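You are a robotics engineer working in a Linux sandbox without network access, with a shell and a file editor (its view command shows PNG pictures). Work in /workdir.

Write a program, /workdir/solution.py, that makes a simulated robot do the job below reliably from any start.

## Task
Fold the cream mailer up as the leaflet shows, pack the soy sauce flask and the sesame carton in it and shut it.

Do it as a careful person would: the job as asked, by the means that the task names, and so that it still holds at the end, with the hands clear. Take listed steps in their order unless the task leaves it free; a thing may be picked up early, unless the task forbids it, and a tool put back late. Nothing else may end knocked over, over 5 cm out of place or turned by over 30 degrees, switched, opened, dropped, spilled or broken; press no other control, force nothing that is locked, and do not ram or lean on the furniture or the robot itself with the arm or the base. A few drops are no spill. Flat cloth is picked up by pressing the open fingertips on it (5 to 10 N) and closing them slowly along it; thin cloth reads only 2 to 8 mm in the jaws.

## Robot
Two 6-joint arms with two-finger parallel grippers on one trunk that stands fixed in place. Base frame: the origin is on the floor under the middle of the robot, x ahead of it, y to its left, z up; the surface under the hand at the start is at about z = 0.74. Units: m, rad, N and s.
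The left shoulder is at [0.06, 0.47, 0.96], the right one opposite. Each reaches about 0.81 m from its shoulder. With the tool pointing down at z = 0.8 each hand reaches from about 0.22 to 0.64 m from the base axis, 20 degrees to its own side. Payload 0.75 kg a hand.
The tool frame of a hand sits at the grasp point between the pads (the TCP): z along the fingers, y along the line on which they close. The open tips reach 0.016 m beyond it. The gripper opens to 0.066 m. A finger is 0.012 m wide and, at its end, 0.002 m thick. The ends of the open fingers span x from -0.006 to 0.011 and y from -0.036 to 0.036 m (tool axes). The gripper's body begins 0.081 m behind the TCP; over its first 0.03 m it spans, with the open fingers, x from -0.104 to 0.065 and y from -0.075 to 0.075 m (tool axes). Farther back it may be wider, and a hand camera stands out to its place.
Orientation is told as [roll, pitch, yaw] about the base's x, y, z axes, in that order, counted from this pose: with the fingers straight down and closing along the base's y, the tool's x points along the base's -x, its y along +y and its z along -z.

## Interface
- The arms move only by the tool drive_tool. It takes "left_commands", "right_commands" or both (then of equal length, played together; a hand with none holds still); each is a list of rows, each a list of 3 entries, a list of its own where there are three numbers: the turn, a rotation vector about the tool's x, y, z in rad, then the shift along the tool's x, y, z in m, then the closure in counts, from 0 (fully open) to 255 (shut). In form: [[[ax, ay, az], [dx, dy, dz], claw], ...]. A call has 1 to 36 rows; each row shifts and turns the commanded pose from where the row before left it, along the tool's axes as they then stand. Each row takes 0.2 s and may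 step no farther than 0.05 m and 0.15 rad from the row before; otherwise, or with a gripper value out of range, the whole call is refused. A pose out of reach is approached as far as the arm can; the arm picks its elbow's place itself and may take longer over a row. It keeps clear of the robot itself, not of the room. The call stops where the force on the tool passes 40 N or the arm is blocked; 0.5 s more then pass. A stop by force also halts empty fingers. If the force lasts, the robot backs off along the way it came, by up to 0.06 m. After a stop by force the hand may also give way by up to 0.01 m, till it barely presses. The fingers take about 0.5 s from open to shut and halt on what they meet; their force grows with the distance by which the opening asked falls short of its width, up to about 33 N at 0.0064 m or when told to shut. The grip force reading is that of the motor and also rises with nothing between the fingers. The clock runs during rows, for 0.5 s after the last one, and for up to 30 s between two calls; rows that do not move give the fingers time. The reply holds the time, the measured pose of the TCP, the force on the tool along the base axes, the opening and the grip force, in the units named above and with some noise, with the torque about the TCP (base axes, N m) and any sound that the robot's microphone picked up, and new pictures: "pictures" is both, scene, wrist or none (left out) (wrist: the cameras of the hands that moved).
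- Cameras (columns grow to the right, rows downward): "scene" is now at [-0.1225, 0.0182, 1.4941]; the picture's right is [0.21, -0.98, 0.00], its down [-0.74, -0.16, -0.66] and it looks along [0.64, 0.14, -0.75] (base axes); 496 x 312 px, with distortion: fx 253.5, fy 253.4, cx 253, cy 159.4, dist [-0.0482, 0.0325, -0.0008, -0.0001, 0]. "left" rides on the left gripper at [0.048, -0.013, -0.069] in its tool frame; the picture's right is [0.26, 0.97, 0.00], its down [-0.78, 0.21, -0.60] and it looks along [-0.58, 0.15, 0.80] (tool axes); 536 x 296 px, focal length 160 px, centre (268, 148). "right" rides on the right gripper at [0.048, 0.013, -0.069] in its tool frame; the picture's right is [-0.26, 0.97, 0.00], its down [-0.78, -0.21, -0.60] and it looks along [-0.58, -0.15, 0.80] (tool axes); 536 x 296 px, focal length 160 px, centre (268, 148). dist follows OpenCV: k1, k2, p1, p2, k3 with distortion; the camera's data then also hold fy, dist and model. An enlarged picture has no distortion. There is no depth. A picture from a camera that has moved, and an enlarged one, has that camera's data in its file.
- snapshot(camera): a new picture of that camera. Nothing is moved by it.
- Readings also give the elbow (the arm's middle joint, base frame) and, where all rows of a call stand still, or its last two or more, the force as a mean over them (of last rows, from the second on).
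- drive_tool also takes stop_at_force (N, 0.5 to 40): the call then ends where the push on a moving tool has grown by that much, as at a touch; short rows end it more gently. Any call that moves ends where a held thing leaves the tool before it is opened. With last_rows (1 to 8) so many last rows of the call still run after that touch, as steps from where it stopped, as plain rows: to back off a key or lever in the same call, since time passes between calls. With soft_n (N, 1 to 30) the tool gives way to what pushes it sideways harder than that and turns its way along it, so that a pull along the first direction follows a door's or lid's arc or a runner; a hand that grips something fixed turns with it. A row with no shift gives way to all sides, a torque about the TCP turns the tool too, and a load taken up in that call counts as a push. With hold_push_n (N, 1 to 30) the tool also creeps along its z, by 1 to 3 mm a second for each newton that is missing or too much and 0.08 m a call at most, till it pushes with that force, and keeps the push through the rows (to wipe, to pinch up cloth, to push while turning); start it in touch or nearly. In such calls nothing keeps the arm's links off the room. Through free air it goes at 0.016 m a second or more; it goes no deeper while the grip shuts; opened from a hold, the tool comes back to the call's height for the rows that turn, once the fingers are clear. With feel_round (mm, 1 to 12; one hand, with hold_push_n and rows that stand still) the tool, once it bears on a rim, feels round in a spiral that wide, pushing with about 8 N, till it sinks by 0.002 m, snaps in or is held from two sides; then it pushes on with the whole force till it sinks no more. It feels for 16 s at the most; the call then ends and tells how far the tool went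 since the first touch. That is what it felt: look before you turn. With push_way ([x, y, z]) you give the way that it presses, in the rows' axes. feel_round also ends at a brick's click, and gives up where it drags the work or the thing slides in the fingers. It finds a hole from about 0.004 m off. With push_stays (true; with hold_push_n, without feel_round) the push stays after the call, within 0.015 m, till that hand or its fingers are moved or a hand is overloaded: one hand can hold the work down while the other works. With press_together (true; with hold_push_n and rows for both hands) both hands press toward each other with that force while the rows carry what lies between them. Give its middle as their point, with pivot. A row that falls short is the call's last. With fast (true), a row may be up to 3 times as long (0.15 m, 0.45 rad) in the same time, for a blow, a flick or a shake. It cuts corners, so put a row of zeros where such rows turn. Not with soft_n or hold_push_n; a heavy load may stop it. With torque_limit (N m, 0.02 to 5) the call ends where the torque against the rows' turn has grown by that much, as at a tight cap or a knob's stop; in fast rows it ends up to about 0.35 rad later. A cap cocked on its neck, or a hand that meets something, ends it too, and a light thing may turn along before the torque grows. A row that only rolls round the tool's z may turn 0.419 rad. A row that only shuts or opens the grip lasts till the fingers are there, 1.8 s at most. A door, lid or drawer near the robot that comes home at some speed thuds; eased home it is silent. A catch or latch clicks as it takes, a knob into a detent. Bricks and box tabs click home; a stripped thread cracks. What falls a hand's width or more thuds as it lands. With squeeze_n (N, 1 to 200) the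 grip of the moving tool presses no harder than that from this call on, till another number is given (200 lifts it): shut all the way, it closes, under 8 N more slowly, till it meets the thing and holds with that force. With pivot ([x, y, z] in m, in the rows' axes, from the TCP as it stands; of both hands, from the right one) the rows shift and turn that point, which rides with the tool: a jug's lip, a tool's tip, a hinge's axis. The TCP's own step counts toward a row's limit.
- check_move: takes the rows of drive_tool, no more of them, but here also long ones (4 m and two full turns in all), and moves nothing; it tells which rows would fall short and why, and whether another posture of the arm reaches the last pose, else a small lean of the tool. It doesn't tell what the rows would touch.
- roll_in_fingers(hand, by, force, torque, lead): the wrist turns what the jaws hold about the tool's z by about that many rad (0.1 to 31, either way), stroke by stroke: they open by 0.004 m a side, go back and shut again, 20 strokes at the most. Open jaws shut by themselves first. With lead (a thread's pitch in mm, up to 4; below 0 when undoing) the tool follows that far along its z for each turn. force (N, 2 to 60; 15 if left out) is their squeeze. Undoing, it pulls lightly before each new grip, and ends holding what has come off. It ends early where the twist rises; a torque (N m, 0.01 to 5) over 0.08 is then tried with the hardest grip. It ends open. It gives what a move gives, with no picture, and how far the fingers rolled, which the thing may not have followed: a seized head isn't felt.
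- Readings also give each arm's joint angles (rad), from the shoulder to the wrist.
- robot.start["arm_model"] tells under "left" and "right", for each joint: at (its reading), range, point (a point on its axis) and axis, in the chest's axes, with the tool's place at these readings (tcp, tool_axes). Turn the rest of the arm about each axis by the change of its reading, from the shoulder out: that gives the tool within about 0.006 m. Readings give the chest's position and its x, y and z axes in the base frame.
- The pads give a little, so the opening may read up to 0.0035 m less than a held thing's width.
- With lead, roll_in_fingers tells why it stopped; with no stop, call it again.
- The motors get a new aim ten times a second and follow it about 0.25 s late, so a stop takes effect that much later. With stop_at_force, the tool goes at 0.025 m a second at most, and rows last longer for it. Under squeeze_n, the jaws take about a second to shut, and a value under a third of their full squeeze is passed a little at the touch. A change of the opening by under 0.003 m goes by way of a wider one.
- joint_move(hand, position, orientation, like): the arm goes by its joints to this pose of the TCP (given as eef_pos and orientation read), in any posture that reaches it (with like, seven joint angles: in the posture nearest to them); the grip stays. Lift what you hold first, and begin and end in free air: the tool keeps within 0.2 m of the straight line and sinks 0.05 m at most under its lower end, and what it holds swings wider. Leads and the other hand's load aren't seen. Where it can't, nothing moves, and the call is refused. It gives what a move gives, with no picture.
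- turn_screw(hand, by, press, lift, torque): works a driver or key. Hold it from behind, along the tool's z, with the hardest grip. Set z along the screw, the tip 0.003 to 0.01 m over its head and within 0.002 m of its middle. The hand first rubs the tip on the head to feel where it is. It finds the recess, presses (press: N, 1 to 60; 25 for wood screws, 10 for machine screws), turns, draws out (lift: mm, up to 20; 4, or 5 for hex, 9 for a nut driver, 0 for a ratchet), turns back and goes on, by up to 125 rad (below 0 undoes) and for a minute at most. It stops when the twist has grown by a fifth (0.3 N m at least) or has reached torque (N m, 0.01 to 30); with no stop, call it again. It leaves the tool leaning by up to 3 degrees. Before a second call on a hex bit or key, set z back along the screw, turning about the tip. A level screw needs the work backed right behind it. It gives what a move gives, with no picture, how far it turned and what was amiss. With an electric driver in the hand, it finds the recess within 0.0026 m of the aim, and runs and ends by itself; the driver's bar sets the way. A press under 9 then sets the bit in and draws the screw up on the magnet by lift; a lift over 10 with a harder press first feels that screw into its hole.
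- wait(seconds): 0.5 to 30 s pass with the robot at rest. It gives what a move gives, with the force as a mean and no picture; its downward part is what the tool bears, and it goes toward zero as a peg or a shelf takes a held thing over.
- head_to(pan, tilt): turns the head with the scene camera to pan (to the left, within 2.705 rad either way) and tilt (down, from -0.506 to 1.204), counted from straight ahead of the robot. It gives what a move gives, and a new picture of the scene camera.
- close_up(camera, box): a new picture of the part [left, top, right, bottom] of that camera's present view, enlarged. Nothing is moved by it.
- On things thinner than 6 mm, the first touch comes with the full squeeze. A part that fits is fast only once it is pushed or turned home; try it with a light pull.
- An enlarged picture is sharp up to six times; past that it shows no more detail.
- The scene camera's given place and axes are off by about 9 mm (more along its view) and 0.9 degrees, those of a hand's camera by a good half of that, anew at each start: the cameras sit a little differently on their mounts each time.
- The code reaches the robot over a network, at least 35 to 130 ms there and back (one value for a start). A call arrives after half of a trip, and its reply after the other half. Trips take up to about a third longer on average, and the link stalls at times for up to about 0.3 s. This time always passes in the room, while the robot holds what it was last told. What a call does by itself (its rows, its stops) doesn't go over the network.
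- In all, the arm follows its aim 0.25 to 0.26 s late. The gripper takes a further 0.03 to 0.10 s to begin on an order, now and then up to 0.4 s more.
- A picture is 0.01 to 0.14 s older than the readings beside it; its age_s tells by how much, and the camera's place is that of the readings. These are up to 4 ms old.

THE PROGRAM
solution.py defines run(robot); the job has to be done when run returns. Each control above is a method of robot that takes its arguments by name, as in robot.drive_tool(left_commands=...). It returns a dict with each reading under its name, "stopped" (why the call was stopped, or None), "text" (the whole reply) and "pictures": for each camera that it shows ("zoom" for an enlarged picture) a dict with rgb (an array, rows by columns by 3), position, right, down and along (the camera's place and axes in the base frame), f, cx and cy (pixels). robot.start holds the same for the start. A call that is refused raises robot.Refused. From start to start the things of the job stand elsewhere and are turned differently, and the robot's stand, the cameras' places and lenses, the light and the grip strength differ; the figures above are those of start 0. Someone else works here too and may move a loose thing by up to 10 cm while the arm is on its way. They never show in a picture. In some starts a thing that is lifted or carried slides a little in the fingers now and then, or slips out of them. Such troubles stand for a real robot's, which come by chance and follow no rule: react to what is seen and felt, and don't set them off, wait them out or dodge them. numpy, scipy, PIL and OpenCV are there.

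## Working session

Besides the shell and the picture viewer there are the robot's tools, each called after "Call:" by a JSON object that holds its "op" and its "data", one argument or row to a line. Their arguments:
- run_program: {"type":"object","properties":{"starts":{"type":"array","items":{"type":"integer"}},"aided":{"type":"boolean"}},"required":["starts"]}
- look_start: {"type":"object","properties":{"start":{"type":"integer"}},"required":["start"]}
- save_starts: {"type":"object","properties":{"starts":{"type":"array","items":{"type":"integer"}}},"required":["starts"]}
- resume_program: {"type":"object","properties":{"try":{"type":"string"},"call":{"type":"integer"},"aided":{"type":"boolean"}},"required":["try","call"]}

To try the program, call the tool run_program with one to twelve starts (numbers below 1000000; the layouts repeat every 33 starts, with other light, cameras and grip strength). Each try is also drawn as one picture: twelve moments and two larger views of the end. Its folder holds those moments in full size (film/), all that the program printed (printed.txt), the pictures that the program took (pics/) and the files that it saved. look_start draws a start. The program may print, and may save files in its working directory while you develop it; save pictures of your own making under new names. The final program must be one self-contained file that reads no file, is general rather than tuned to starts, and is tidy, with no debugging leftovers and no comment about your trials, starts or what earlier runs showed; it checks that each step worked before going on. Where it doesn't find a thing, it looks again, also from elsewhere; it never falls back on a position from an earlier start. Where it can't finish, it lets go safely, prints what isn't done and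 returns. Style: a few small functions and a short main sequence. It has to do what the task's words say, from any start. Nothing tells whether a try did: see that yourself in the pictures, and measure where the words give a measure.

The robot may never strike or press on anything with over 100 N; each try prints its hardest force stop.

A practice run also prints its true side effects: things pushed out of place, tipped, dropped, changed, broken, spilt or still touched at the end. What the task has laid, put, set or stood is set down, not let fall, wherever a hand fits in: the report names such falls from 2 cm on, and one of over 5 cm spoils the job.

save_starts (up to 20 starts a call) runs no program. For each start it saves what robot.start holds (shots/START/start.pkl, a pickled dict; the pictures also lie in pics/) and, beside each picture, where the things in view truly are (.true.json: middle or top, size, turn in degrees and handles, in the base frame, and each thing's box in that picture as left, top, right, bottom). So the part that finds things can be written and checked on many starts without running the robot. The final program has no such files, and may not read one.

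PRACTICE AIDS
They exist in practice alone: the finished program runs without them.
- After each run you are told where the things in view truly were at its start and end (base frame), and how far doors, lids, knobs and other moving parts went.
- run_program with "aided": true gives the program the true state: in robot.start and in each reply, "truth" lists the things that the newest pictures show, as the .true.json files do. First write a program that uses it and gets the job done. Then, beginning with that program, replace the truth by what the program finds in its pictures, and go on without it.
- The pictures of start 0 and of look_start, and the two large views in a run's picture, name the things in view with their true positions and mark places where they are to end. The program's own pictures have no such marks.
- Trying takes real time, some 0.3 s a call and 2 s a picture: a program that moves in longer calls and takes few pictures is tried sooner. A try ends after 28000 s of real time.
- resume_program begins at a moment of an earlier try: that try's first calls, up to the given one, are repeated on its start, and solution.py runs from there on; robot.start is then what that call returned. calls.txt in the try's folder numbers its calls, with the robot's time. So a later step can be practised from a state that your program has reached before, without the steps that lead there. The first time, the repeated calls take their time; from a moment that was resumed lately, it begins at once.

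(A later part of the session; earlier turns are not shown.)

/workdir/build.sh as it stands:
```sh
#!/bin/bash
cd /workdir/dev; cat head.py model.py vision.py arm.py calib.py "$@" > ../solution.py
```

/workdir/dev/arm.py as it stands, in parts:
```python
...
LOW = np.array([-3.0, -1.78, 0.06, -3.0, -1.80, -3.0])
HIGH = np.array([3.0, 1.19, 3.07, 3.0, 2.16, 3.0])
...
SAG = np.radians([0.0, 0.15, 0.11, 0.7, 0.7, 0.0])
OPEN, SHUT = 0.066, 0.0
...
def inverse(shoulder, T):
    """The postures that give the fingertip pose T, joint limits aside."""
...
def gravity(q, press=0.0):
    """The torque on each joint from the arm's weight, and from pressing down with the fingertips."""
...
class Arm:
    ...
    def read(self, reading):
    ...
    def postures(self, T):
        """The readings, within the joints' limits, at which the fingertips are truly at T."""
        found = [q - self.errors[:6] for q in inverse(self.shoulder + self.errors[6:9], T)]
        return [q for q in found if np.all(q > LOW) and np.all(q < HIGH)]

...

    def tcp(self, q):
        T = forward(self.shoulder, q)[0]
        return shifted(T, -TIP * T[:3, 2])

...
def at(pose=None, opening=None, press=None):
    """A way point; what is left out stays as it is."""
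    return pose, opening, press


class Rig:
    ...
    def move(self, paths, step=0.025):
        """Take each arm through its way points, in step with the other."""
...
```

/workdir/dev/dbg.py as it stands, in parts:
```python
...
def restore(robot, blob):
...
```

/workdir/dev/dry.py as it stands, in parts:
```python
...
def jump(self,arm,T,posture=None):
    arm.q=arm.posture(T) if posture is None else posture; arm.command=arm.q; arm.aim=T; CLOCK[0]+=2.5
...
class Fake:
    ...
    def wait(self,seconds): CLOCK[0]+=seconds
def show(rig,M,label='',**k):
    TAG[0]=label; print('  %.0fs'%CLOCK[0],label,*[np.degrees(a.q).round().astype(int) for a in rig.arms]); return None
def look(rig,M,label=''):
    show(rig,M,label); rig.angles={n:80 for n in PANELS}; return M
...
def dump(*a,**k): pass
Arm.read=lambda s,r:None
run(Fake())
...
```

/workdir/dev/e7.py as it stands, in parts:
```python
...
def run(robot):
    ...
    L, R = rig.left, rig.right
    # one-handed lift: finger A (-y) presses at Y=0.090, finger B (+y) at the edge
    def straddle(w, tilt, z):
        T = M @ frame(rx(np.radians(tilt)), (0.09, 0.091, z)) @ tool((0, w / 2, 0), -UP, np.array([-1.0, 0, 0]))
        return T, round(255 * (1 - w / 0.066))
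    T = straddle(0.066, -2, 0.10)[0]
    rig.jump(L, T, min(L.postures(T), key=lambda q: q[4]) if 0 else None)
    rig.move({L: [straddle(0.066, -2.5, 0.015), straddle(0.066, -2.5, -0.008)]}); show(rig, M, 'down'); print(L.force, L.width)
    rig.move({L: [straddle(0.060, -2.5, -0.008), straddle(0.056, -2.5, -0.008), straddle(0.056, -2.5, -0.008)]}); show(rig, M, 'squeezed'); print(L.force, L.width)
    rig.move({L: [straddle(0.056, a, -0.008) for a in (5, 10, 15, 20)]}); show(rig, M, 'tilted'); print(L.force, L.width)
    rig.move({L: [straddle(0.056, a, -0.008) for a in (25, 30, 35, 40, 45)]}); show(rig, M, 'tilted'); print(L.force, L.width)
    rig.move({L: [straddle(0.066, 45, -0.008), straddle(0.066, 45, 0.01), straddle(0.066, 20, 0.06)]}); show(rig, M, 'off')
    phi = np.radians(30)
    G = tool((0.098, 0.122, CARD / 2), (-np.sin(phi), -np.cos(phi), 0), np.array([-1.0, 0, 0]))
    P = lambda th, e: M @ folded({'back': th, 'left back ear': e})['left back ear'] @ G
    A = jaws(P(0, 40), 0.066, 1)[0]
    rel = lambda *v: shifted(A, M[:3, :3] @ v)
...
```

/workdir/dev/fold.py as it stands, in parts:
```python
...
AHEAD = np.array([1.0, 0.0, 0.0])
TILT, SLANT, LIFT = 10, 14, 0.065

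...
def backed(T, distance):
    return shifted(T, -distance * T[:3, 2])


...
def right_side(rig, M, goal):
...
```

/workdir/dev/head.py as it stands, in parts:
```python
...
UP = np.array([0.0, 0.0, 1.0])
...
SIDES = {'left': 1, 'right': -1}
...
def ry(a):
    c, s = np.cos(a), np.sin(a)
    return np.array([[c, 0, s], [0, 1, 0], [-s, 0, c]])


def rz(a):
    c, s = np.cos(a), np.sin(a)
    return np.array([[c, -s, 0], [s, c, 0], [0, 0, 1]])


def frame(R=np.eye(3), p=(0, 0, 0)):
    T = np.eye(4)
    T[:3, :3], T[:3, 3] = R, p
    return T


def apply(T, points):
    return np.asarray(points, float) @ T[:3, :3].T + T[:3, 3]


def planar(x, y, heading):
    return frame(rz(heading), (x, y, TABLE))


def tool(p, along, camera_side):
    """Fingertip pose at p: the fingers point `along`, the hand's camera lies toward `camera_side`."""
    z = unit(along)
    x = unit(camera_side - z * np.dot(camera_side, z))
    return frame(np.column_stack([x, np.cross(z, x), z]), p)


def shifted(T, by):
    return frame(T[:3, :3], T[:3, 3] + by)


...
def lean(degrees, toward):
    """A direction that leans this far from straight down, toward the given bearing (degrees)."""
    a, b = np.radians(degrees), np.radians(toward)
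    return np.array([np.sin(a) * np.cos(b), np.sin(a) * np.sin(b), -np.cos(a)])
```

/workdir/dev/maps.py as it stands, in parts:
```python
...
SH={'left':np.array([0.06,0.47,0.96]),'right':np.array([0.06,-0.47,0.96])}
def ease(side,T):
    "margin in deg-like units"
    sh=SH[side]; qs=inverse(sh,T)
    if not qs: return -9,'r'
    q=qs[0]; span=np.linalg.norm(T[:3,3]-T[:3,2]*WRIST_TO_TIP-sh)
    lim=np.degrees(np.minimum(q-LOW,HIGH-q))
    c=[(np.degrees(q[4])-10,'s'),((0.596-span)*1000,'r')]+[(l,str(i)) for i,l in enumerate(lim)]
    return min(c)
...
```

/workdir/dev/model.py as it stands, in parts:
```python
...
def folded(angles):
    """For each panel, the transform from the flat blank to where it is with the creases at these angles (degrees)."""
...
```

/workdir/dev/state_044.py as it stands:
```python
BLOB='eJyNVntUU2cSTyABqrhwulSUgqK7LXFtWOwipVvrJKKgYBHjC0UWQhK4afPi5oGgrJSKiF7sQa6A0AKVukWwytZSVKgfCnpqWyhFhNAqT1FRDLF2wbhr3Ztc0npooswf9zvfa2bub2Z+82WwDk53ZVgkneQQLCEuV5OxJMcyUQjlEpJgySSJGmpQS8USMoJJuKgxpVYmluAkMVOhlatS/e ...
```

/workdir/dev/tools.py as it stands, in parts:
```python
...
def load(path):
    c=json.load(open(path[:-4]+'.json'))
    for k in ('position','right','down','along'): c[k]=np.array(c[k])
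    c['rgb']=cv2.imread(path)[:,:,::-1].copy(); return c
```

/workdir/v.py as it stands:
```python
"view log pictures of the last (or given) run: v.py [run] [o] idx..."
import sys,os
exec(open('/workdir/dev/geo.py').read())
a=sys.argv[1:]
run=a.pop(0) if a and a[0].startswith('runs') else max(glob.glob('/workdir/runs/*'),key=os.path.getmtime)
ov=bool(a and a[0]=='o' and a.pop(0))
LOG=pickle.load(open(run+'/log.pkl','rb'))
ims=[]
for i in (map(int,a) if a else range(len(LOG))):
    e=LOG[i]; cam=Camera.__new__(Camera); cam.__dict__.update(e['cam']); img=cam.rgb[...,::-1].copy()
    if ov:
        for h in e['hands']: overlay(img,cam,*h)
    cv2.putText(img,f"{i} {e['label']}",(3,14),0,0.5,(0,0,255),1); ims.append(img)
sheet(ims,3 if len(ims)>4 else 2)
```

View /workdir/runs/047_start1/film.png

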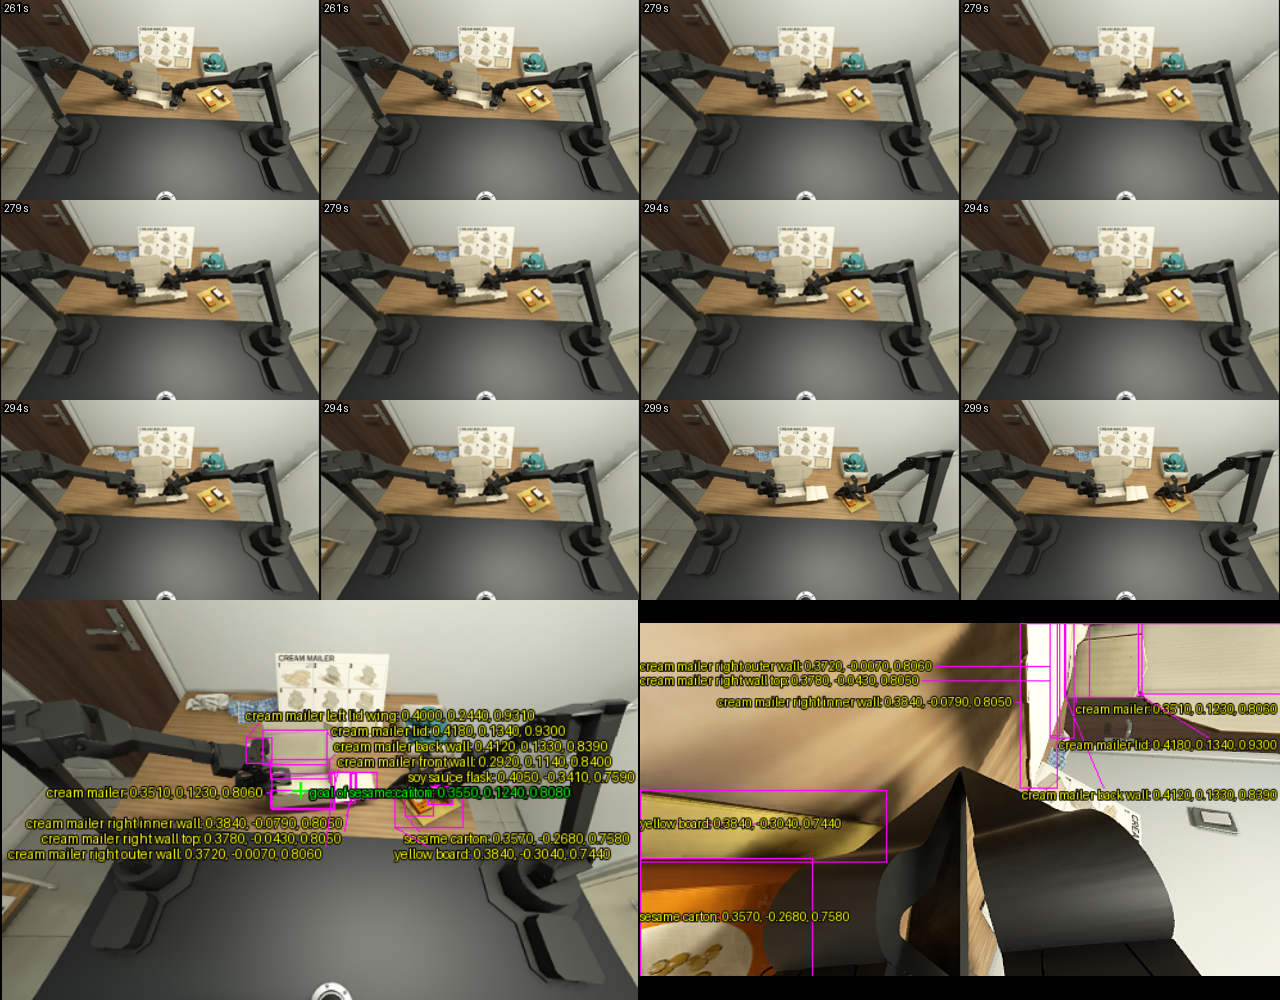

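```bash
cd /workdir && sed -i 's/TILT, SLANT, LIFT = 10, 14, 0.065/TILT, SLANT, LIFT = 10, 14, 0.11/' dev/fold.py && cat > dev/pack.py <<'E'

# ---------------------------------------------------------------- packing and shutting

BOARD = 0.008
ITEMS = {'soy sauce flask': (0.05, 0.119, 0.022), 'sesame carton': (0.052, 0.085, 0.02)}
ITEM_GRIP = tool((0, 0.004, 0.008), lean(27, 90), UP)
WALL = 86


def pick(rig, name, item):
    arm = rig.right
    grips = [item @ frame(rz(a)) @ ITEM_GRIP for a in (0, np.pi)]
    grip = max(grips, key=lambda T: T[:3, 2] @ (T[:3, 3] - arm.shoulder))
    rig.jump(arm, shifted(grip, 0.12 * UP))
    rig.move({arm: [at(shifted(grip, 0.04 * UP), OPEN), shifted(grip, 0.015 * UP), grip]})
    show(rig, item, 'around')
    rig.move({arm: [at(opening=SHUT), at(), at(), shifted(grip, 0.02 * UP), shifted(grip, 0.1 * UP)]})
    show(rig, item, 'lifted'); print(arm.width)


def put(rig, name, M, level):
    arm = rig.right
    T = M @ frame(ry(np.radians(-6)), (0.003, 0, level)) @ ITEM_GRIP
    over = shifted(T, M[:3, :3] @ (-0.018, 0, 0.095 - level))
    rig.move({arm: [shifted(over, -0.15 * M[:3, 1]), over, shifted(T, (0.055 - level) * UP - 0.003 * M[:3, 0]), T]})
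    show(rig, M, 'in'); print(arm.width)
    rig.move({arm: [at(opening=arm.width + 0.011), at(), at()]})
    show(rig, M, 'let go')
    rig.move({arm: [shifted(T, (0.055 - level) * UP - 0.003 * M[:3, 0]), over, shifted(over, -0.15 * M[:3, 1])]})


def wing_grip(M, side, angle):
    """The hand at a lid wing that is folded by this angle: one finger on the wing, the other behind the lid."""
    s, lid = SIDES[side], np.interp(angle, (0, 45, 100), (0, 10, 0))
    panels = folded({'back': WALL, 'lid': lid, side + ' wing': angle})
    front = apply(panels[side + ' wing'], (0.195, s * 0.124, -np.interp(angle, (40, 100), (0.003, 0))))
    back = apply(panels['lid'], (0.195, 0, -np.interp(angle, (0, 60, 110, 150), (0, 0.015, 0.015, 0))))
    opening = max(back[0] - front[0], SHUT)
    return at(M @ tool(front + opening / 2 * AHEAD, lean(57, -s * 90), UP), opening)


def fold_wings(rig, M, hold):
    def beside(arm, angle, out, up):
        T, opening, _ = wing_grip(M, arm.name, angle)
        return at(shifted(T, arm.side * out * M[:3, 1] + up * UP), opening)
    rig.move({arm: [beside(arm, -35, 0.06, 0.03), beside(arm, -35, 0, 0)] for arm in rig.arms})
    for part in (range(-20, 41, 15), range(55, 101, 15), range(115, 146, 15), (160, 175)):
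        rig.move({arm: [wing_grip(M, arm.name, angle) for angle in part] for arm in rig.arms})
        show(rig, M, 'wing %d' % part[-1])
    rig.move({arm: [at(opening=SHUT)] + [at()] * hold for arm in rig.arms})
    show(rig, M, 'squeezed'); print(rig.left.width, rig.right.width)
    rig.move({arm: [wing_grip(M, arm.name, angle) for angle in (160, 140, 120, 100, 80)] + [beside(arm, 80, 0.08, 0.02)] for arm in rig.arms})


def tuck_grip(M, lid, flap, tilt=None):
    """The left hand astride the lid's front crease: one finger on the flap, the other on the lid.

    With a tilt given, the jaws are open and only the finger on the lid is placed."""
    panels = folded({'back': WALL, 'lid': lid, 'flap': flap})
    front, back = apply(panels['flap'], (0.273, 0, 0)), apply(panels['lid'], (0.203, 0, 0))
    if tilt is None:
        span = back - front
        tilt, opening, end, finger = max(np.degrees(np.arctan2(span[2], span[0])), -28), min(np.linalg.norm(span), OPEN), 1, front
    else:
        opening, end, finger = OPEN, -1, back
    hand = tool((end * opening / 2, 0, 0), lean(np.interp(lid, (20, 70), (38, 15)), -90), UP)
    return at(M @ frame(ry(-np.radians(tilt)), finger) @ hand, opening)


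def shut_lid(rig, M):
    arm = rig.left
    start = tuck_grip(M, -9, 0)[0]
    rig.move({arm: [at(shifted(start, 0.07 * UP + 0.15 * M[:3, 1]), OPEN), shifted(start, 0.06 * UP), start]})
    for part in (((4, 0), (16, 7), (27, 20)), ((35, 40), (39, 55), (41, 70)), ((43, 85), (46, 100), (50, 114)), ((56, 116), (62, 116)), ((68, 112), (73, 106))):
        rig.move({arm: [tuck_grip(M, *angles) for angles in part]})
        show(rig, M, 'tuck %d %d' % part[-1])
    rig.move({arm: [tuck_grip(M, lid, 90, tilt) for lid, tilt in ((76, 15), (82, 5), (89, 0), (96, 0))] + [at(press=6)]})
    show(rig, M, 'pressed')
    rig.robot.wait(seconds=8)
    rig.move({arm: [at(shifted(arm.aim, 0.03 * UP), press=0), shifted(arm.aim, 0.12 * UP)]})


def true_item(rig, name):
    t = next(t for t in rig.robot.snapshot(camera='scene')['truth'] if t['name'] == name)
    return rig.W @ frame(rz(np.radians(t['yaw'])), (*t['centre'][:2], t['foot_top_z'][0]))
E
cat > dev/e18.py <<'E'
def run(robot):
    rig, M, d = restore(robot, BLOB)
    rig.W = d['W']
    L, R = rig.left, rig.right
    for a in rig.arms: a.read(robot.start)
    R.command = R.q - SAG * gravity(R.q); R.press = 0; L.command = L.command - SAG * gravity(L.q)
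    rig.move({R: [shifted(R.aim, 0.04 * UP), shifted(R.aim, (0, -0.1, 0.2))]})
    M = look(rig, M, 'start')
    M = right_side(rig, M, planar(0.355, 0.115, np.radians(13)))
    dump(rig, M, 'box.pkl', W=rig.W)
    rig.move({a: [at(opening=0.03, press=0), at(), backed(a.aim, 0.075), shifted(a.aim, (-0.02, 0.2 * a.side, 0.13))] for a in rig.arms})
    M = look(rig, M, 'open')
    dump(rig, M, 'open.pkl', W=rig.W)
    for name, level in zip(ITEMS, (0.014, 0.032)):
        pick(rig, name, true_item(rig, name))
        put(rig, name, M, level)
        M = look(rig, M, 'packed')
    dump(rig, M, 'packed.pkl', W=rig.W)
    fold_wings(rig, M, 5)
    M = look(rig, M, 'wings')
    dump(rig, M, 'wings.pkl', W=rig.W)
    shut_lid(rig, M)
    M = look(rig, M, 'shut')
    rig.robot.wait(seconds=10)
    M = look(rig, M, 'shut')
E
python3 - <<'E'
s=open('/workdir/dev/dry.py').read()
s=s.replace("Arm.read=lambda","def true_item(rig,n): return frame(rz(np.radians(124)),(0.405,-0.341,0.748))\nArm.read=lambda")
open('/workdir/dev/dry.py','w').write(s)
E
./build.sh fold.py pack.py dbg.py state_044.py e18.py && python3 dev/dry.py
```

```text
  3s start [-36  19 128  16  19 -41] [ 46   8 102  18  51 -36]
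  5s aloft [-54   5 119  17  48 -77] [ 46   8 102  18  51 -36]
  11s back ear [-54   5 119  17  48 -77] [ 46  37  85  82  33 -15]
  21s ear done [-54   5 119  17  48 -77] [ 34  24  93  71  52 -10]
  26s front ear [-54   5 119  17  48 -77] [ 47  35  90  77  49 -12]
  35s ear done [-54   5 119  17  48 -77] [ 36  17 104  74  50 -14]
  38s under [-54   5 119  17  48 -77] [ 32  29 122 109  43 -62]
  40s down [-54  21 124  26  29 -89] [ 39  30 118 113  39 -59]
[[ 1. -0.  0.  0.]
 [ 0.  1.  0. -0.]
 [ 0.  0.  1.  0.]
 [ 0.  0.  0.  1.]]
  44s 145 [-54  21 124  26  29 -89] [60 40 85  6 30 54]
  45s deep [-54  21 124  26  29 -89] [ 64  52  63 -10  56  64]
  46s 0.03 [-54  21 124  26  29 -89] [ 64  51  64 -10  55  64]
0.033 [-0.5 -0.6  0.2]
  47s 0.022 [-54  21 124  26  29 -89] [ 64  50  66 -10  54  64]
0.024999999999999998 [-0.5 -0.6  0.2]
  48s 0.016 [-54  21 124  26  29 -89] [ 63  50  67 -10  54  64]
0.019 [-0.5 -0.6  0.2]
  49s 0.011 [-54  21 124  26  29 -89] [ 63  49  67 -10  53  63]
0.013999999999999999 [-0.5 -0.6  0.2]
  50s shut [-54  21 124  26  29 -89] [ 63  49  67 -10  53  63]
0.003 [-0.5 -0.6  0.2]
  54s open [-22 -24 145  10  45 -40] [ 52   6 114  -9  48  52]
!! fast joint open right [ 17.  -3. 137.  24.  19. 151.]
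  58s around [-22 -24 145  10  45 -40] [ 17  17 141 124   7  49]
!! fast joint around right [ 17.  13. 141.  91.   5.  83.]
!! fast joint around right [ 17.   8. 140.  59.   7. 116.]
  61s lifted [-22 -24 145  10  45 -40] [ 17  -3 137  24  19 151]
0.003
  66s in [-22 -24 145  10  45 -40] [ 59  59  52  22  45 130]
0.003
  67s let go [-22 -24 145  10  45 -40] [ 59  59  52  22  45 130]
  70s packed [-22 -24 145  10  45 -40] [ 48  29  93  31  39 111]
!! fast joint packed right [ 17.  -3. 137.  24.  19. 151.]
  75s around [-22 -24 145  10  45 -40] [ 17  17 141 124   7  49]
!! fast joint around right [ 17.  13. 141.  91.   5.  83.]
!! fast joint around right [ 17.   8. 140.  59.   7. 116.]
  77s lifted [-22 -24 145  10  45 -40] [ 17  -3 137  24  19 151]
0.003
  82s in [-22 -24 145  10  45 -40] [ 59  57  52  22  46 131]
0.003
  83s let go [-22 -24 145  10  45 -40] [ 59  57  52  22  46 131]
  86s packed [-22 -24 145  10  45 -40] [ 48  29  93  31  39 111]
  92s wing 40 [ -9  10 137 -89  49 -40] [37 41 79 72 53 79]
  93s wing 100 [-16  12 133 -91  46 -44] [40 44 72 70 51 85]
  94s wing 145 [-20  14 130 -94  44 -45] [43 47 67 69 50 88]
  95s wing 175 [-20  15 128 -93  43 -46] [43 49 62 68 51 91]
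  97s squeezed [-20  15 128 -93  43 -46] [43 49 62 68 51 91]
0.003 0.003
  100s wings [  3   4 139 -77  57 -43] [31 35 85 71 57 76]
  105s tuck 27 20 [ -29   19  100  -50   63 -117] [31 35 85 71 57 76]
  107s tuck 41 70 [ -37   18  107  -44   52 -119] [31 35 85 71 57 76]
  109s tuck 50 114 [ -50   12  117  -13   26 -141] [31 35 85 71 57 76]Traceback (most recent call last):
  File "/workdir/dev/dry.py", line 37, in <module>
    run(Fake())
    ~~~^^^^^^^^
  File "<string>", line 979, in run
  File "<string>", line 873, in shut_lid
  File "<string>", line 446, in move
  File "<string>", line 365, in line
  File "<string>", line 353, in posture
Failed: the left arm cannot reach [0.336 0.111 0.844]
```

```bash
cd /workdir && cat > /tmp/m.py <<'E'
exec(open('/workdir/dev/maps.py').read())
exec(open('/workdir/dev/pack.py').read())
def tg(M, lid, flap, ln, side, tilt=None):
    panels = folded({'back': WALL, 'lid': lid, 'flap': flap})
    front, back = apply(panels['flap'], (0.273, 0, 0)), apply(panels['lid'], (0.203, 0, 0))
    if tilt is None:
        span = back - front
        tilt, opening, end, finger = max(np.degrees(np.arctan2(span[2], span[0])), -28), min(np.linalg.norm(span), OPEN), 1, front
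    else:
        opening, end, finger = OPEN, -1, back
    hand = tool((end * opening / 2, 0, 0), lean(ln, -90), np.array([0,side,0.]))
    return M @ frame(ry(-np.radians(tilt)), finger) @ hand, opening, tilt
for pose in ((0.355,0.115,13),(0.42,0.15,0),(0.35,0.18,-15),(0.42,0.15,13)):
  M=planar(pose[0],pose[1],np.radians(pose[2])); print(pose)
  for a in ((-9,0),(27,20),(41,70),(50,114),(62,116),(73,106),(82,90,5),(96,90,0)):
    s=''
    for ln in (-10,0,15,30,45,60):
        T,o,t=tg(M,a[0],a[1],ln,1,*a[2:])
        q=inverse(SH['left'],T)
        s+=' | %-22s'%(np.degrees(q[0][3:]).round().astype(int) if q else '-')
    print('%-14s %3.0f %3.0f'%(a,o*1000,t),s)
E
python3 /tmp/m.py
```

```text
(0.355, 0.115, 13)
(-9, 0)         66 -28  | -                      | -                      | [-30 101  44]          | [-40  83  54]          | [-55  70  67]          | [-74  64  84]         
(27, 20)        66 -28  | [-17 113  36]          | [-22 100  39]          | [-31  83  46]          | [-44  69  57]          | [-62  59  74]          | [-85  56  96]         
(41, 70)        59 -21  | [-12  95  34]          | [-17  83  38]          | [-28  67  46]          | [-44  53  62]          | [-69  46  87]          | [-98  49 115]         
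(50, 114)       41   7  | [10 74 17]             | [ 7 61 19]             | [-1 41 27]             | [-25  22  53]          | [-95  19 125]          | [-127   39  161]      
(62, 116)       40  20  | [23 68  3]             | [24 54  2]             | [25 32  2]             | [30  9 -1]             | [-154   16 -172]       | [-149   42 -171]      
(73, 106)       45  27  | [31 65 -7]             | [ 34  52 -10]          | [ 45  31 -19]          | [ 91  13 -62]          | [ 178   23 -143]       | [-161   48 -156]      
(82, 90, 5)     66   5  | [ 8 69 14]             | [ 6 55 16]             | [-2 34 24]             | [-35  15  59]          | [-121   20  148]       | [-139   44  171]      
(96, 90, 0)     66   0  | [ 4 69 18]             | [ 0 55 21]             | [-11  35  32]          | [-48  18  71]          | [-116   24  141]       | [-136   47  166]      
(0.42, 0.15, 0)
(-9, 0)         66 -28  | -                      | -                      | -                      | -                      | [-51  96  59]          | [-64  84  73]         
(27, 20)        66 -28  | -                      | -                      | [-27 102  56]          | [-39  88  64]          | [-52  79  75]          | [-69  74  89]         
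(41, 70)        59 -21  | [ -5 104  52]          | [-12  94  54]          | [-24  81  61]          | [-38  71  73]          | [-55  66  88]          | [-74  66 106]         
(50, 114)       41   7  | [12 71 37]             | [ 6 60 43]             | [-10  45  58]          | [-38  36  86]          | [-69  39 120]          | [-90  52 144]         
(62, 116)       40  20  | [26 58 21]             | [21 45 26]             | [ 5 27 44]             | [-49  17 102]          | [-95  30 153]          | [-105   49  169]      
(73, 106)       45  27  | [36 52  9]             | [36 38 10]             | [30 17 19]             | [-96   7 150]          | [-119   29  180]       | [-116   50 -174]      
(82, 90, 5)     66   5  | [11 65 34]             | [ 5 53 40]             | [-13  38  58]          | [-46  31  93]          | [-80  37 131]          | [-98  52 154]         
(96, 90, 0)     66   0  | [ 7 67 38]             | [ 0 56 44]             | [-17  42  62]          | [-47  35  93]          | [-78  40 127]          | [-96  53 150]         
(0.35, 0.18, -15)
(-9, 0)         66 -28  | -                      | -                      | -                      | [-37 111  65]          | [-48  99  73]          | [-61  92  82]         
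(27, 20)        66 -28  | [ -3 112  65]          | [-11 106  66]          | [-23  98  70]          | [-35  91  77]          | [-48  86  86]          | [-62  84  97]         
(41, 70)        59 -21  | [-1 92 62]             | [-9 87 66]             | [-21  79  75]          | [-35  74  86]          | [-50  73  99]          | [-65  75 113]         
(50, 114)       41   7  | [14 60 45]             | [ 5 51 54]             | [-16  42  77]          | [-43  41 106]          | [-65  49 132]          | [-78  62 149]         
(62, 116)       40  20  | [29 46 26]             | [21 35 36]             | [-11  21  72]          | [-64  25 132]          | [-85  41 160]          | [-90  59 173]         
(73, 106)       45  27  | [43 40  8]             | [41 27 13]             | [ 7  7 55]             | [-99  19 169]          | [-102   40 -177]       | [ -98   59 -171]      
(82, 90, 5)     66   5  | [14 54 41]             | [ 4 45 52]             | [-19  35  79]          | [-51  36 114]          | [-73  46 142]          | [-83  60 159]         
(96, 90, 0)     66   0  | [10 56 46]             | [ 0 47 56]             | [-22  39  81]          | [-49  39 112]          | [-70  48 138]          | [-81  61 155]         
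(0.42, 0.15, 13)
(-9, 0)         66 -28  | -                      | -                      | -                      | [-40  95  51]          | [-52  80  63]          | [-69  71  79]         
(27, 20)        66 -28  | -                      | [-20 110  42]          | [-29  91  49]          | [-41  77  58]          | [-57  67  73]          | [-77  63  91]         
(41, 70)        59 -21  | [-10 102  40]          | [-16  90  43]          | [-26  74  52]          | [-42  61  65]          | [-63  54  85]          | [-87  55 109]         
(50, 114)       41   7  | [11 75 25]             | [ 7 62 29]             | [-5 43 40]             | [-32  28  68]          | [-80  27 119]          | [-109   42  151]      
(62, 116)       40  20  | [24 65 11]             | [23 51 12]             | [18 30 18]             | [-15   9  54]          | [-121   19  165]       | [-129   42  180]      
(73, 106)       45  27  | [33 61  0]             | [35 47 -1]             | [41 26 -6]             | [ 99   5 -60]          | [-153   23 -161]       | [-142   46 -164]      
(82, 90, 5)     66   5  | [10 69 22]             | [ 5 56 26]             | [-7 36 38]             | [-41  22  75]          | [-99  26 135]          | [-121   45  162]      
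(96, 90, 0)     66   0  | [ 5 70 26]             | [ 0 57 31]             | [-14  38  44]          | [-47  26  79]          | [-96  30 131]          | [-118   47  158]      
```

```bash
cd /workdir && python3 - <<'E'
s=open('dev/pack.py').read()
s=s.replace("lean(np.interp(lid, (20, 70), (38, 15)), -90), UP)","lean(np.interp(lid + flap, (40, 155), (45, 5)), -90), (0, 1, 0))")
s=s.replace("""    grip = max(grips, key=lambda T: T[:3, 2] @ (T[:3, 3] - arm.shoulder))
""","""    grip = max(grips, key=lambda T: min(arm.ease(T), arm.ease(shifted(T, 0.12 * UP))))
""")
open('dev/pack.py','w').write(s)
s=open('dev/arm.py').read()
s=s.replace("""    def tcp(self, q):""","""    def ease(self, T):
        \"\"\"How far, in rad, the posture for T is from the joints' limits, a straight elbow and a straight wrist.\"\"\"
        return max([min(*(q - LOW), *(HIGH - q), q[4] - 0.15, q[2] - 0.5) for q in self.postures(T) if q[4] > 0], default=-1)

    def tcp(self, q):""")
open('dev/arm.py','w').write(s)
E
cat > /tmp/it.py <<'E'
exec(open('/workdir/dev/maps.py').read())
exec(open('/workdir/dev/pack.py').read())
for n in range(20):
    t=json.load(open(glob.glob(f'shots/{n}/pics/*scene*.true.json')[0])); t=t if isinstance(t,list) else t.get('things',t)
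    d={e['name']:e for e in t}
    s=''
    for k in ITEMS:
        it=frame(rz(np.radians(d[k]['yaw'])),(*d[k]['centre'][:2],0.748))
        for a in (0,np.pi):
            T=it@frame(rz(a))@ITEM_GRIP
            q=inverse(SH['right'],T); e=min(ease('right',T),ease('right',shifted(T,0.12*UP)))
            s+=' | %-28s %3.0f%s'%(np.degrees(q[0]).round().astype(int) if q else '-',*e)
    print('%2d'%n,s)
E
python3 /tmp/it.py; ./build.sh fold.py pack.py dbg.py state_044.py e18.py && python3 dev/dry.py | tail -25
```

```text
 0  | [ 30  31 111  48  29  86]     19s | [ 47  50  71 -16  81 -31]     181 | [24 39 95 39 35 98]           25s | [ 39  65  41 -16  96 -36]      0r
 1  | [23 40 92 -5 74 -8]           281 | [ 16  20 137 104   8  60]     -2s | [33 39 95  3 73  4]           291 | [  37   19  139 -134    6  -37]  -4s
 2  | [25 42 88  7 76 12]           261 | [ 35  21 132 -82  12 -75]      2s | [33 46 80 14 78 25]           221 | [ 49  27 120 -56  24 -83]     14s
 3  | [ 17  33 106   4  67   6]     351 | [  24   15  148 -143   11  -23]   1s | [ 27  36 102  12  68  18]     321 | [ 44  19 139 -84  18 -58]      8s
 4  | [ 42  47  79 -27  67 -55]     221 | [20 42 89 34 55 68]           271 | [ 46  37 100 -26  61 -42]     311 | [ 20  29 115  43  41  61]     31s
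 5  | [ 53  50  73 -31  61 -74]     191 | [34 57 58 26 77 61]           111 | [ 53  38  97 -34  54 -61]     301 | [29 41 91 30 60 55]           281
 6  | [ 61  36 101 -38  47 -69]     321 | [38 44 84 25 68 48]           241 | [ 59  27 119 -43  42 -56]     32s | [ 32  33 108  29  57  42]     351
 7  | [ 44  31 112 -37  48 -53]     371 | [ 16  33 108  32  53  49]     351 | [ 46  23 129 -38  44 -40]     34s | [ 11  23 130  39  43  40]     33s
 8  | [ 15  22 131  66  24  65]     14s | [ 36  37  98 -16  68 -25]     311 | [  8  28 117  52  28  80]     18s | [ 26  46  81 -16  76 -30]     221
 9  | -                             -9r | [15 68 35 28 75 90]           -9r | [ 35  62  47 -22  87 -51]      61 | [17 45 81 34 51 84]           231
10  | [ 45  45  82 -27  67 -52]     231 | [22 39 95 36 51 68]           291 | [ 49  36 101 -25  62 -39]     321 | [ 23  27 120  47  38  61]     28s
11  | [ 24  32 109  12  65  16]     361 | [ 43  16 145 -95  18 -46]      8s | [34 37 99 18 66 29]           311 | [ 56  23 129 -60  28 -64]     18s
12  | [ 40  40  92 -24  66 -41]     281 | [ 16  31 113  44  40  67]     30s | [ 46  33 108 -20  62 -28]     351 | [ 21  21 134  63  28  57]     18s
13  | [ 28  24 127  62  24  72]     14s | [ 47  41  91 -15  72 -25]     281 | [ 21  31 112  49  28  86]     18s | [ 38  50  72 -15  81 -30]     181
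14  | [ 24  21 133  68  23  64]     13s | [ 44  37  99 -15  68 -24]     311 | [ 17  28 118  53  27  80]     17s | [ 34  45  81 -16  76 -29]     231
15  | [17 44 85 14 75 24]           251 | [ 33  25 124 -61  22 -78]     12s | [24 51 71 19 79 37]           181 | [ 42  34 106 -44  36 -82]     26s
16  | [ 40  42  89 -18  72 -31]     261 | [ 20  27 121  54  29  73]     19s | [ 48  36 101 -12  68 -18]     321 | [ 31  19 138  84  18  58]      8s
17  | [ 16  31 111  12  63  16]     371 | [ 36  16 146 -95  18 -44]      8s | [ 26  36 101  19  65  29]     321 | [ 49  23 129 -60  28 -62]     18s
18  | -                             -9r | [ 38  38  98  37  27 113]     17s | [ 56  61  49  -6  96 -12]      71 | [ 50  31 111  35  14 130]      4s
19  | [33 43 86  2 78  3]           251 | [  35   21  133 -109    3  -65]  -7s | [42 45 82  9 79 16]           231 | [ 53  24 127 -68  15 -85]      5s
  71s packed [-22 -24 145  10  45 -40] [ 48  29  93  31  39 111]
!! fast joint packed right [24. 26. 95. -1. 84. -3.]
  76s around [-22 -24 145  10  45 -40] [24 37 97 -1 70 -2]
  78s lifted [-22 -24 145  10  45 -40] [24 26 95 -1 84 -3]
0.003
  84s in [-22 -24 145  10  45 -40] [ 59  57  52  22  46 131]
0.003
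  85s let go [-22 -24 145  10  45 -40] [ 59  57  52  22  46 131]
  88s packed [-22 -24 145  10  45 -40] [ 48  29  93  31  39 111]
  94s wing 40 [ -9  10 137 -89  49 -40] [37 41 79 72 53 79]
  95s wing 100 [-16  12 133 -91  46 -44] [40 44 72 70 51 85]
  96s wing 145 [-20  14 130 -94  44 -45] [43 47 67 69 50 88]
  97s wing 175 [-20  15 128 -93  43 -46] [43 49 62 68 51 91]
  99s squeezed [-20  15 128 -93  43 -46] [43 49 62 68 51 91]
0.003 0.003
  102s wings [  3   4 139 -77  57 -43] [31 35 85 71 57 76]
  111s tuck 27 20 [-28  17 106 -60  58  72] [31 35 85 71 57 76]
  112s tuck 41 70 [-39  20 100 -34  59  52] [31 35 85 71 57 76]
  114s tuck 50 114 [-54  19 101   4  51  21] [31 35 85 71 57 76]
  115s tuck 62 116 [-62  19 107  24  44   1] [31 35 85 71 57 76]
  116s tuck 73 106 [-66  21 110  36  42 -14] [31 35 85 71 57 76]
  118s pressed [-56  24 105  -4  45  24] [31 35 85 71 57 76]
  128s shut [-56  13  95  -3  65  23] [31 35 85 71 57 76]
  138s shut [-56  13  95  -3  65  23] [31 35 85 71 57 76]
time 137.8
```

Call:
{"op": "resume_program", "data": {
  "try": "044_start1",
  "call": 140,
  "aided": true
}}

```text
start 1: the program crashed; ended at 338 s after 49 calls; force stops 0; side effects: none; picture: runs/048_start1/film.png
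truly, at the start (base frame, m): cream mailer middle [0.362, 0.128, 0.741], turned -91.0 degrees; soy sauce flask middle [0.405, -0.341, 0.759], turned 124.0 degrees; cream mailer inside top [0.366, 0.128, 0.743], turned -91.0 degrees; sesame carton middle [0.357, -0.268, 0.758], turned 117.0 degrees; cream mailer front wall middle [0.269, 0.129, 0.741], turned to 0.0 degrees (shut 90.0, open 0.0); cream mailer right outer wall middle [0.36, -0.004, 0.741], turned to -0.0 degrees (shut 90.0, open 0.0); cream mailer back wall middle [0.454, 0.127, 0.741], turned to -0.0 degrees (shut 90.0, open 0.0); cream mailer right front ear middle [0.269, 0.008, 0.741], turned to -0.0 degrees (shut 90.0, open 0.0); cream mailer right wall top middle [0.36, -0.041, 0.741], turned to 0.0 degrees (shut 90.0, open 0.0); cream mailer right back ear middle [0.452, 0.006, 0.741], turned to 0.0 degrees (shut 90.0, open 0.0); cream mailer left outer wall middle [0.363, 0.26, 0.741], turned to -0.0 degrees (shut 90.0, open 0.0); cream mailer left front ear middle [0.272, 0.25, 0.741], turned to -0.0 degrees (shut 90.0, open 0.0); yellow board middle [0.384, -0.304, 0.744], turned 121.0 degrees; cream mailer left back ear middle [0.454, 0.249, 0.741], turned to 0.0 degrees (shut 90.0, open 0.0); cream mailer right inner wall middle [0.36, -0.077, 0.741], turned to 0.0 degrees (shut 90.0, open 0.0); cream mailer left wall top middle [0.363, 0.297, 0.741], turned to 0.0 degrees (shut 90.0, open 0.0)
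truly, at the end (base frame, m): cream mailer middle [0.218, -0.324, 0.796], turned -74.0 degrees; cream mailer inside top [0.221, -0.323, 0.793], turned -74.0 degrees; cream mailer lid middle [0.351, -0.285, 0.781], turned to -1.7 degrees (shut 90.0, open 0.0); cream mailer left wall top middle [0.252, -0.215, 0.82], turned to 82.4 degrees (shut 90.0, open 0.0); cream mailer tuck flap middle [0.431, -0.262, 0.808], turned to -0.8 degrees (shut 90.0, open 0.0); cream mailer left lid wing middle [0.32, -0.178, 0.781], turned to -1.5 degrees (shut 90.0, open 0.0); cream mailer front wall middle [0.228, -0.321, 0.862], turned to 91.1 degrees (shut 90.0, open 0.0); cream mailer left inner wall middle [0.224, -0.227, 0.808], turned to 96.9 degrees (shut 90.0, open 0.0); yellow board middle [0.384, -0.304, 0.744], turned 121.0 degrees; cream mailer left outer wall middle [0.221, -0.221, 0.808], turned to 89.6 degrees (shut 90.0, open 0.0); cream mailer back wall middle [0.269, -0.31, 0.752], turned to 89.0 degrees (shut 90.0, open 0.0); cream mailer left front ear middle [0.209, -0.228, 0.837], turned to 89.5 degrees (shut 90.0, open 0.0); cream mailer right inner wall middle [0.309, -0.409, 0.82], turned to 62.0 degrees (shut 90.0, open 0.0); cream mailer right lid wing middle [0.383, -0.393, 0.781], turned to -0.9 degrees (shut 90.0, open 0.0); cream mailer right back ear middle [0.286, -0.405, 0.777], turned to 86.1 degrees (shut 90.0, open 0.0); cream mailer right outer wall middle [0.275, -0.432, 0.805], turned to 51.5 degrees (shut 90.0, open 0.0)
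truly, parts that move: cream mailer front wall turns from 90 (shut) to 0 (open) degrees: 0 at the start, 0 to 91.1 on the way, 91.1 at the end; cream mailer right outer wall turns from 90 (shut) to 0 (open) degrees: -0 at the start, -0.6 to 90.1 on the way, 51.5 at the end; cream mailer back wall turns from 90 (shut) to 0 (open) degrees: -0 at the start, -0 to 89.8 on the way, 89 at the end; cream mailer right front ear turns from 90 (shut) to 0 (open) degrees: -0 at the start, -6.8 to 147 on the way, 87.7 at the end; cream mailer right wall top turns from 90 (shut) to 0 (open) degrees: 0 at the start, 0 to 98.8 on the way, 51.3 at the end; cream mailer right back ear turns from 90 (shut) to 0 (open) degrees: 0 at the start, -10.5 to 143.5 on the way, 86.1 at the end; cream mailer left outer wall turns from 90 (shut) to 0 (open) degrees: -0 at the start, -0 to 90.3 on the way, 89.6 at the end; cream mailer left front ear turns from 90 (shut) to 0 (open) degrees: -0 at the start, -0 to 89.9 on the way, 89.5 at the end
 Lfe=90 Rfe=90 Rinner=62 Linner=99 Louter=90 Router=90 Ltop=81 Rtop=99 Rbe=90 Lbe=90 front=87 back=86 | L [-20  95  26] R [-18 -86  16]
0.0284 [ 5.  13.6 -3.5]
11 0.022 |  @341,128,742 12/0 Lfe=90 Rfe=89 Rinner=77 Linner=99 Louter=90 Router=89 Ltop=81 Rtop=88 Rbe=89 Lbe=90 front=87 back=86 | L [-20  95  26] R [-19 -88  18]
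0.0229 [ 3.5 10.5 -3. ]
STOP stopped in row 2 (right hand): the held thing left the tool; the commanded pose is now the measured one
12 0.016 |  @343,126,741 12/0 Lfe=90 Rfe=90 Rinner=110 Router=90 Linner=99 Louter=90 Ltop=82 Rtop=69 Rbe=90 Lbe=90 front=87 back=86 | L [-18  93  25] R [-16 -95  19]
0.0166 [ 2.4  4.2 -2.9]
13 0.011 |  @343,126,741 12/0 Lfe=90 Rfe=90 Rinner=110 Router=90 Linner=99 Louter=90 Ltop=82 Rtop=69 Rbe=90 Lbe=90 front=87 | L [-18  93  25] R [-17 -97  19]
0.0114 [ 3.1  6.1 -1.8]
14 shut |  @343,126,741 12/0 Lfe=90 Rfe=90 Rinner=111 Router=90 Linner=99 Louter=90 Ltop=82 Rtop=69 Rbe=90 Lbe=90 front=87 | L [-18  93  25] R [-16 -97  19]
0.0083 [ 3.1  8.5 -0.8]
STATE box.pkl t 315.9
15 open |  @298,-113,812 26/38 Rfe=89 Router=88 Rinner=84 Rtop=68 Rbe=89 front=87 back=86 Linner=97 Lfe=90 Ltop=82 | L [  9 286 157] R [ -81 -285  149]
STATE open.pkl t 319.9
16 around |  @279,-342,828 54/89 Rinner=62 Rbe=88 Rtop=54 Router=62 Rfe=88 back=90 front=91 Ltop=82 | L [ 687 -324  149] R [ 0  4 21]
STOP stopped in row 7 (right hand): the held thing left the tool; the commanded pose is now the measured one
17 lifted |  @229,-331,797 23/69 Rinner=62 Rtop=51 Rfe=88 Rbe=86 Router=52 front=91 back=89 Ltop=82 | L [ 688 -323  148] R [  0   7 101]
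0.0
18 in |  @227,-329,800 22/70 Ltop=82 Lbe=90 Louter=90 Linner=97 Lfe=90 back=89 front=91 | L [162 493 156] R [-4  2 14]
0.0
19 let go |  @218,-324,796 16/69 Ltop=82 Lbe=90 Louter=90 Linner=97 Lfe=90 back=89 front=91 | L [162 494 156] R [-3  1 13]
20 packed |  @218,-324,796 16/69 Ltop=82 front=91 Linner=97 Louter=90 back=89 Lfe=90 Lbe=90 Rinner=62 | L [162 494 156] R [ -19 -147   97]
Traceback (most recent call last):
  File "solution.py", line 976, in run
    pick(rig, name, true_item(rig, name))
                    ~~~~~~~~~^^^^^^^^^^^
  File "solution.py", line 886, in true_item
    t = next(t for t in rig.robot.snapshot(camera='scene')['truth'] if t['name'] == name)
StopIteration
```

```bash
cd /workdir && cut -c1-200 runs/048_start1/printed.txt | head -40; python3 v.py runs/048_start1 8 9 11 12 14 15
```

```text
0 start |  @376,176,742 -11/0 Lfe=90 Linner=100 Louter=90 Ltop=81 Lbe=90 front=87 back=86 Rfe=-7 | L [-18  97  27] R [  15 -284  200]
1 aloft |  @342,126,850 12/0 Lfe=90 Linner=100 Louter=90 Ltop=81 Lbe=90 front=87 back=86 Rfe=-7 | L [-21  96  27] R [ -52 -228   94]
2 back ear |  @345,128,850 13/0 Lfe=90 Rbe=142 Linner=100 Louter=90 Ltop=81 Lbe=90 back=86 front=87 Rfe=-7 | L [-19  96  27] R [ 36 -63  22]
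3 ear done |  @344,127,850 13/0 Lfe=90 Linner=100 Louter=90 Ltop=81 Lbe=90 front=87 Rbe=84 Rfe=-7 | L [-21  96  27] R [  22 -164   94]
4 front ear |  @341,125,849 11/1 Lfe=90 Rfe=147 Linner=100 Louter=90 Ltop=81 Lbe=90 Rbe=84 front=87 back=86 | L [-21  95  27] R [-37 -67  24]
5 ear done |  @341,124,849 11/1 Lfe=90 Linner=100 Louter=90 Ltop=81 Lbe=90 front=87 Rfe=87 Rbe=84 | L [-21  96  27] R [ -23 -163   95]
6 under |  @341,124,849 11/1 Lfe=90 Linner=100 Louter=90 Ltop=81 Lbe=90 front=87 back=86 Rfe=87 | L [-20  96  27] R [ -29 -219  -41]
7 down |  @340,127,742 12/1 Lfe=90 Linner=99 Louter=90 Rinner=9 Ltop=81 Lbe=90 Rtop=10 Router=35 front=87 Rfe=87 back=86 | L [-20  96  26] R [ -24 -186   74]
[[ 1.     -0.0013  0.      0.0001]
 [ 0.0013  1.      0.     -0.0007]
 [ 0.      0.      1.      0.    ]
 [ 0.      0.      0.      1.    ]]
STATE down.pkl t 302.7
8 145 |  @340,128,741 12/0 Lfe=90 Rfe=90 Linner=99 Louter=90 Rtop=99 Router=90 Rinner=40 Ltop=81 Lbe=90 Rbe=90 front=87 | L [-20  95  26] R [-23 -85  40]
9 deep |  @341,128,741 12/0 Lfe=90 Rfe=90 Rinner=50 Linner=99 Louter=90 Router=90 Ltop=81 Rtop=98 Rbe=90 Lbe=90 front=87 back=86 | L [-20  95  26] R [-16 -80  20]
10 0.03 |  @341,128,742 12/0 Lfe=90 Rfe=90 Rinner=62 Linner=99 Louter=90 Router=90 Ltop=81 Rtop=99 Rbe=90 Lbe=90 front=87 back=86 | L [-20  95  26] R [-18 -86  16]
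0.0284 [ 5.  13.6 -3.5]
11 0.022 |  @341,128,742 12/0 Lfe=90 Rfe=89 Rinner=77 Linner=99 Louter=90 Router=89 Ltop=81 Rtop=88 Rbe=89 Lbe=90 front=87 back=86 | L [-20  95  26] R [-19 -88  18]
0.0229 [ 3.5 10.5 -3. ]
STOP stopped in row 2 (right hand): the held thing left the tool; the commanded pose is now the measured one
12 0.016 |  @343,126,741 12/0 Lfe=90 Rfe=90 Rinner=110 Router=90 Linner=99 Louter=90 Ltop=82 Rtop=69 Rbe=90 Lbe=90 front=87 back=86 | L [-18  93  25] R [-16 -95  19]
0.0166 [ 2.4  4.2 -2.9]
13 0.011 |  @343,126,741 12/0 Lfe=90 Rfe=90 Rinner=110 Router=90 Linner=99 Louter=90 Ltop=82 Rtop=69 Rbe=90 Lbe=90 front=87 | L [-18  93  25] R [-17 -97  19]
0.0114 [ 3.1  6.1 -1.8]
14 shut |  @343,126,741 12/0 Lfe=90 Rfe=90 Rinner=111 Router=90 Linner=99 Louter=90 Ltop=82 Rtop=69 Rbe=90 Lbe=90 front=87 | L [-18  93  25] R [-16 -97  19]
0.0083 [ 3.1  8.5 -0.8]
STATE box.pkl t 315.9
15 open |  @298,-113,812 26/38 Rfe=89 Router=88 Rinner=84 Rtop=68 Rbe=89 front=87 back=86 Linner=97 Lfe=90 Ltop=82 | L [  9 286 157] R [ -81 -285  149]
STATE open.pkl t 319.9
16 around |  @279,-342,828 54/89 Rinner=62 Rbe=88 Rtop=54 Router=62 Rfe=88 back=90 front=91 Ltop=82 | L [ 687 -324  149] R [ 0  4 21]
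STOP stopped in row 7 (right hand): the held thing left the tool; the commanded pose is now the measured one
17 lifted |  @229,-331,797 23/69 Rinner=62 Rtop=51 Rfe=88 Rbe=86 Router=52 front=91 back=89 Ltop=82 | L [ 688 -323  148] R [  0   7 101]
0.0
18 in |  @227,-329,800 22/70 Ltop=82 Lbe=90 Louter=90 Linner=97 Lfe=90 back=89 front=91 | L [162 493 156] R [-4  2 14]
0.0
19 let go |  @218,-324,796 16/69 Ltop=82 Lbe=90 Louter=90 Linner=97 Lfe=90 back=89 front=91 | L [162 494 156] R [-3  1 13]
20 packed |  @218,-324,796 16/69 Ltop=82 front=91 Linner=97 Louter=90 back=89 Lfe=90 Lbe=90 Rinner=62 | L [162 494 156] R [ -19 -147   97]
Traceback (most recent call last):
```

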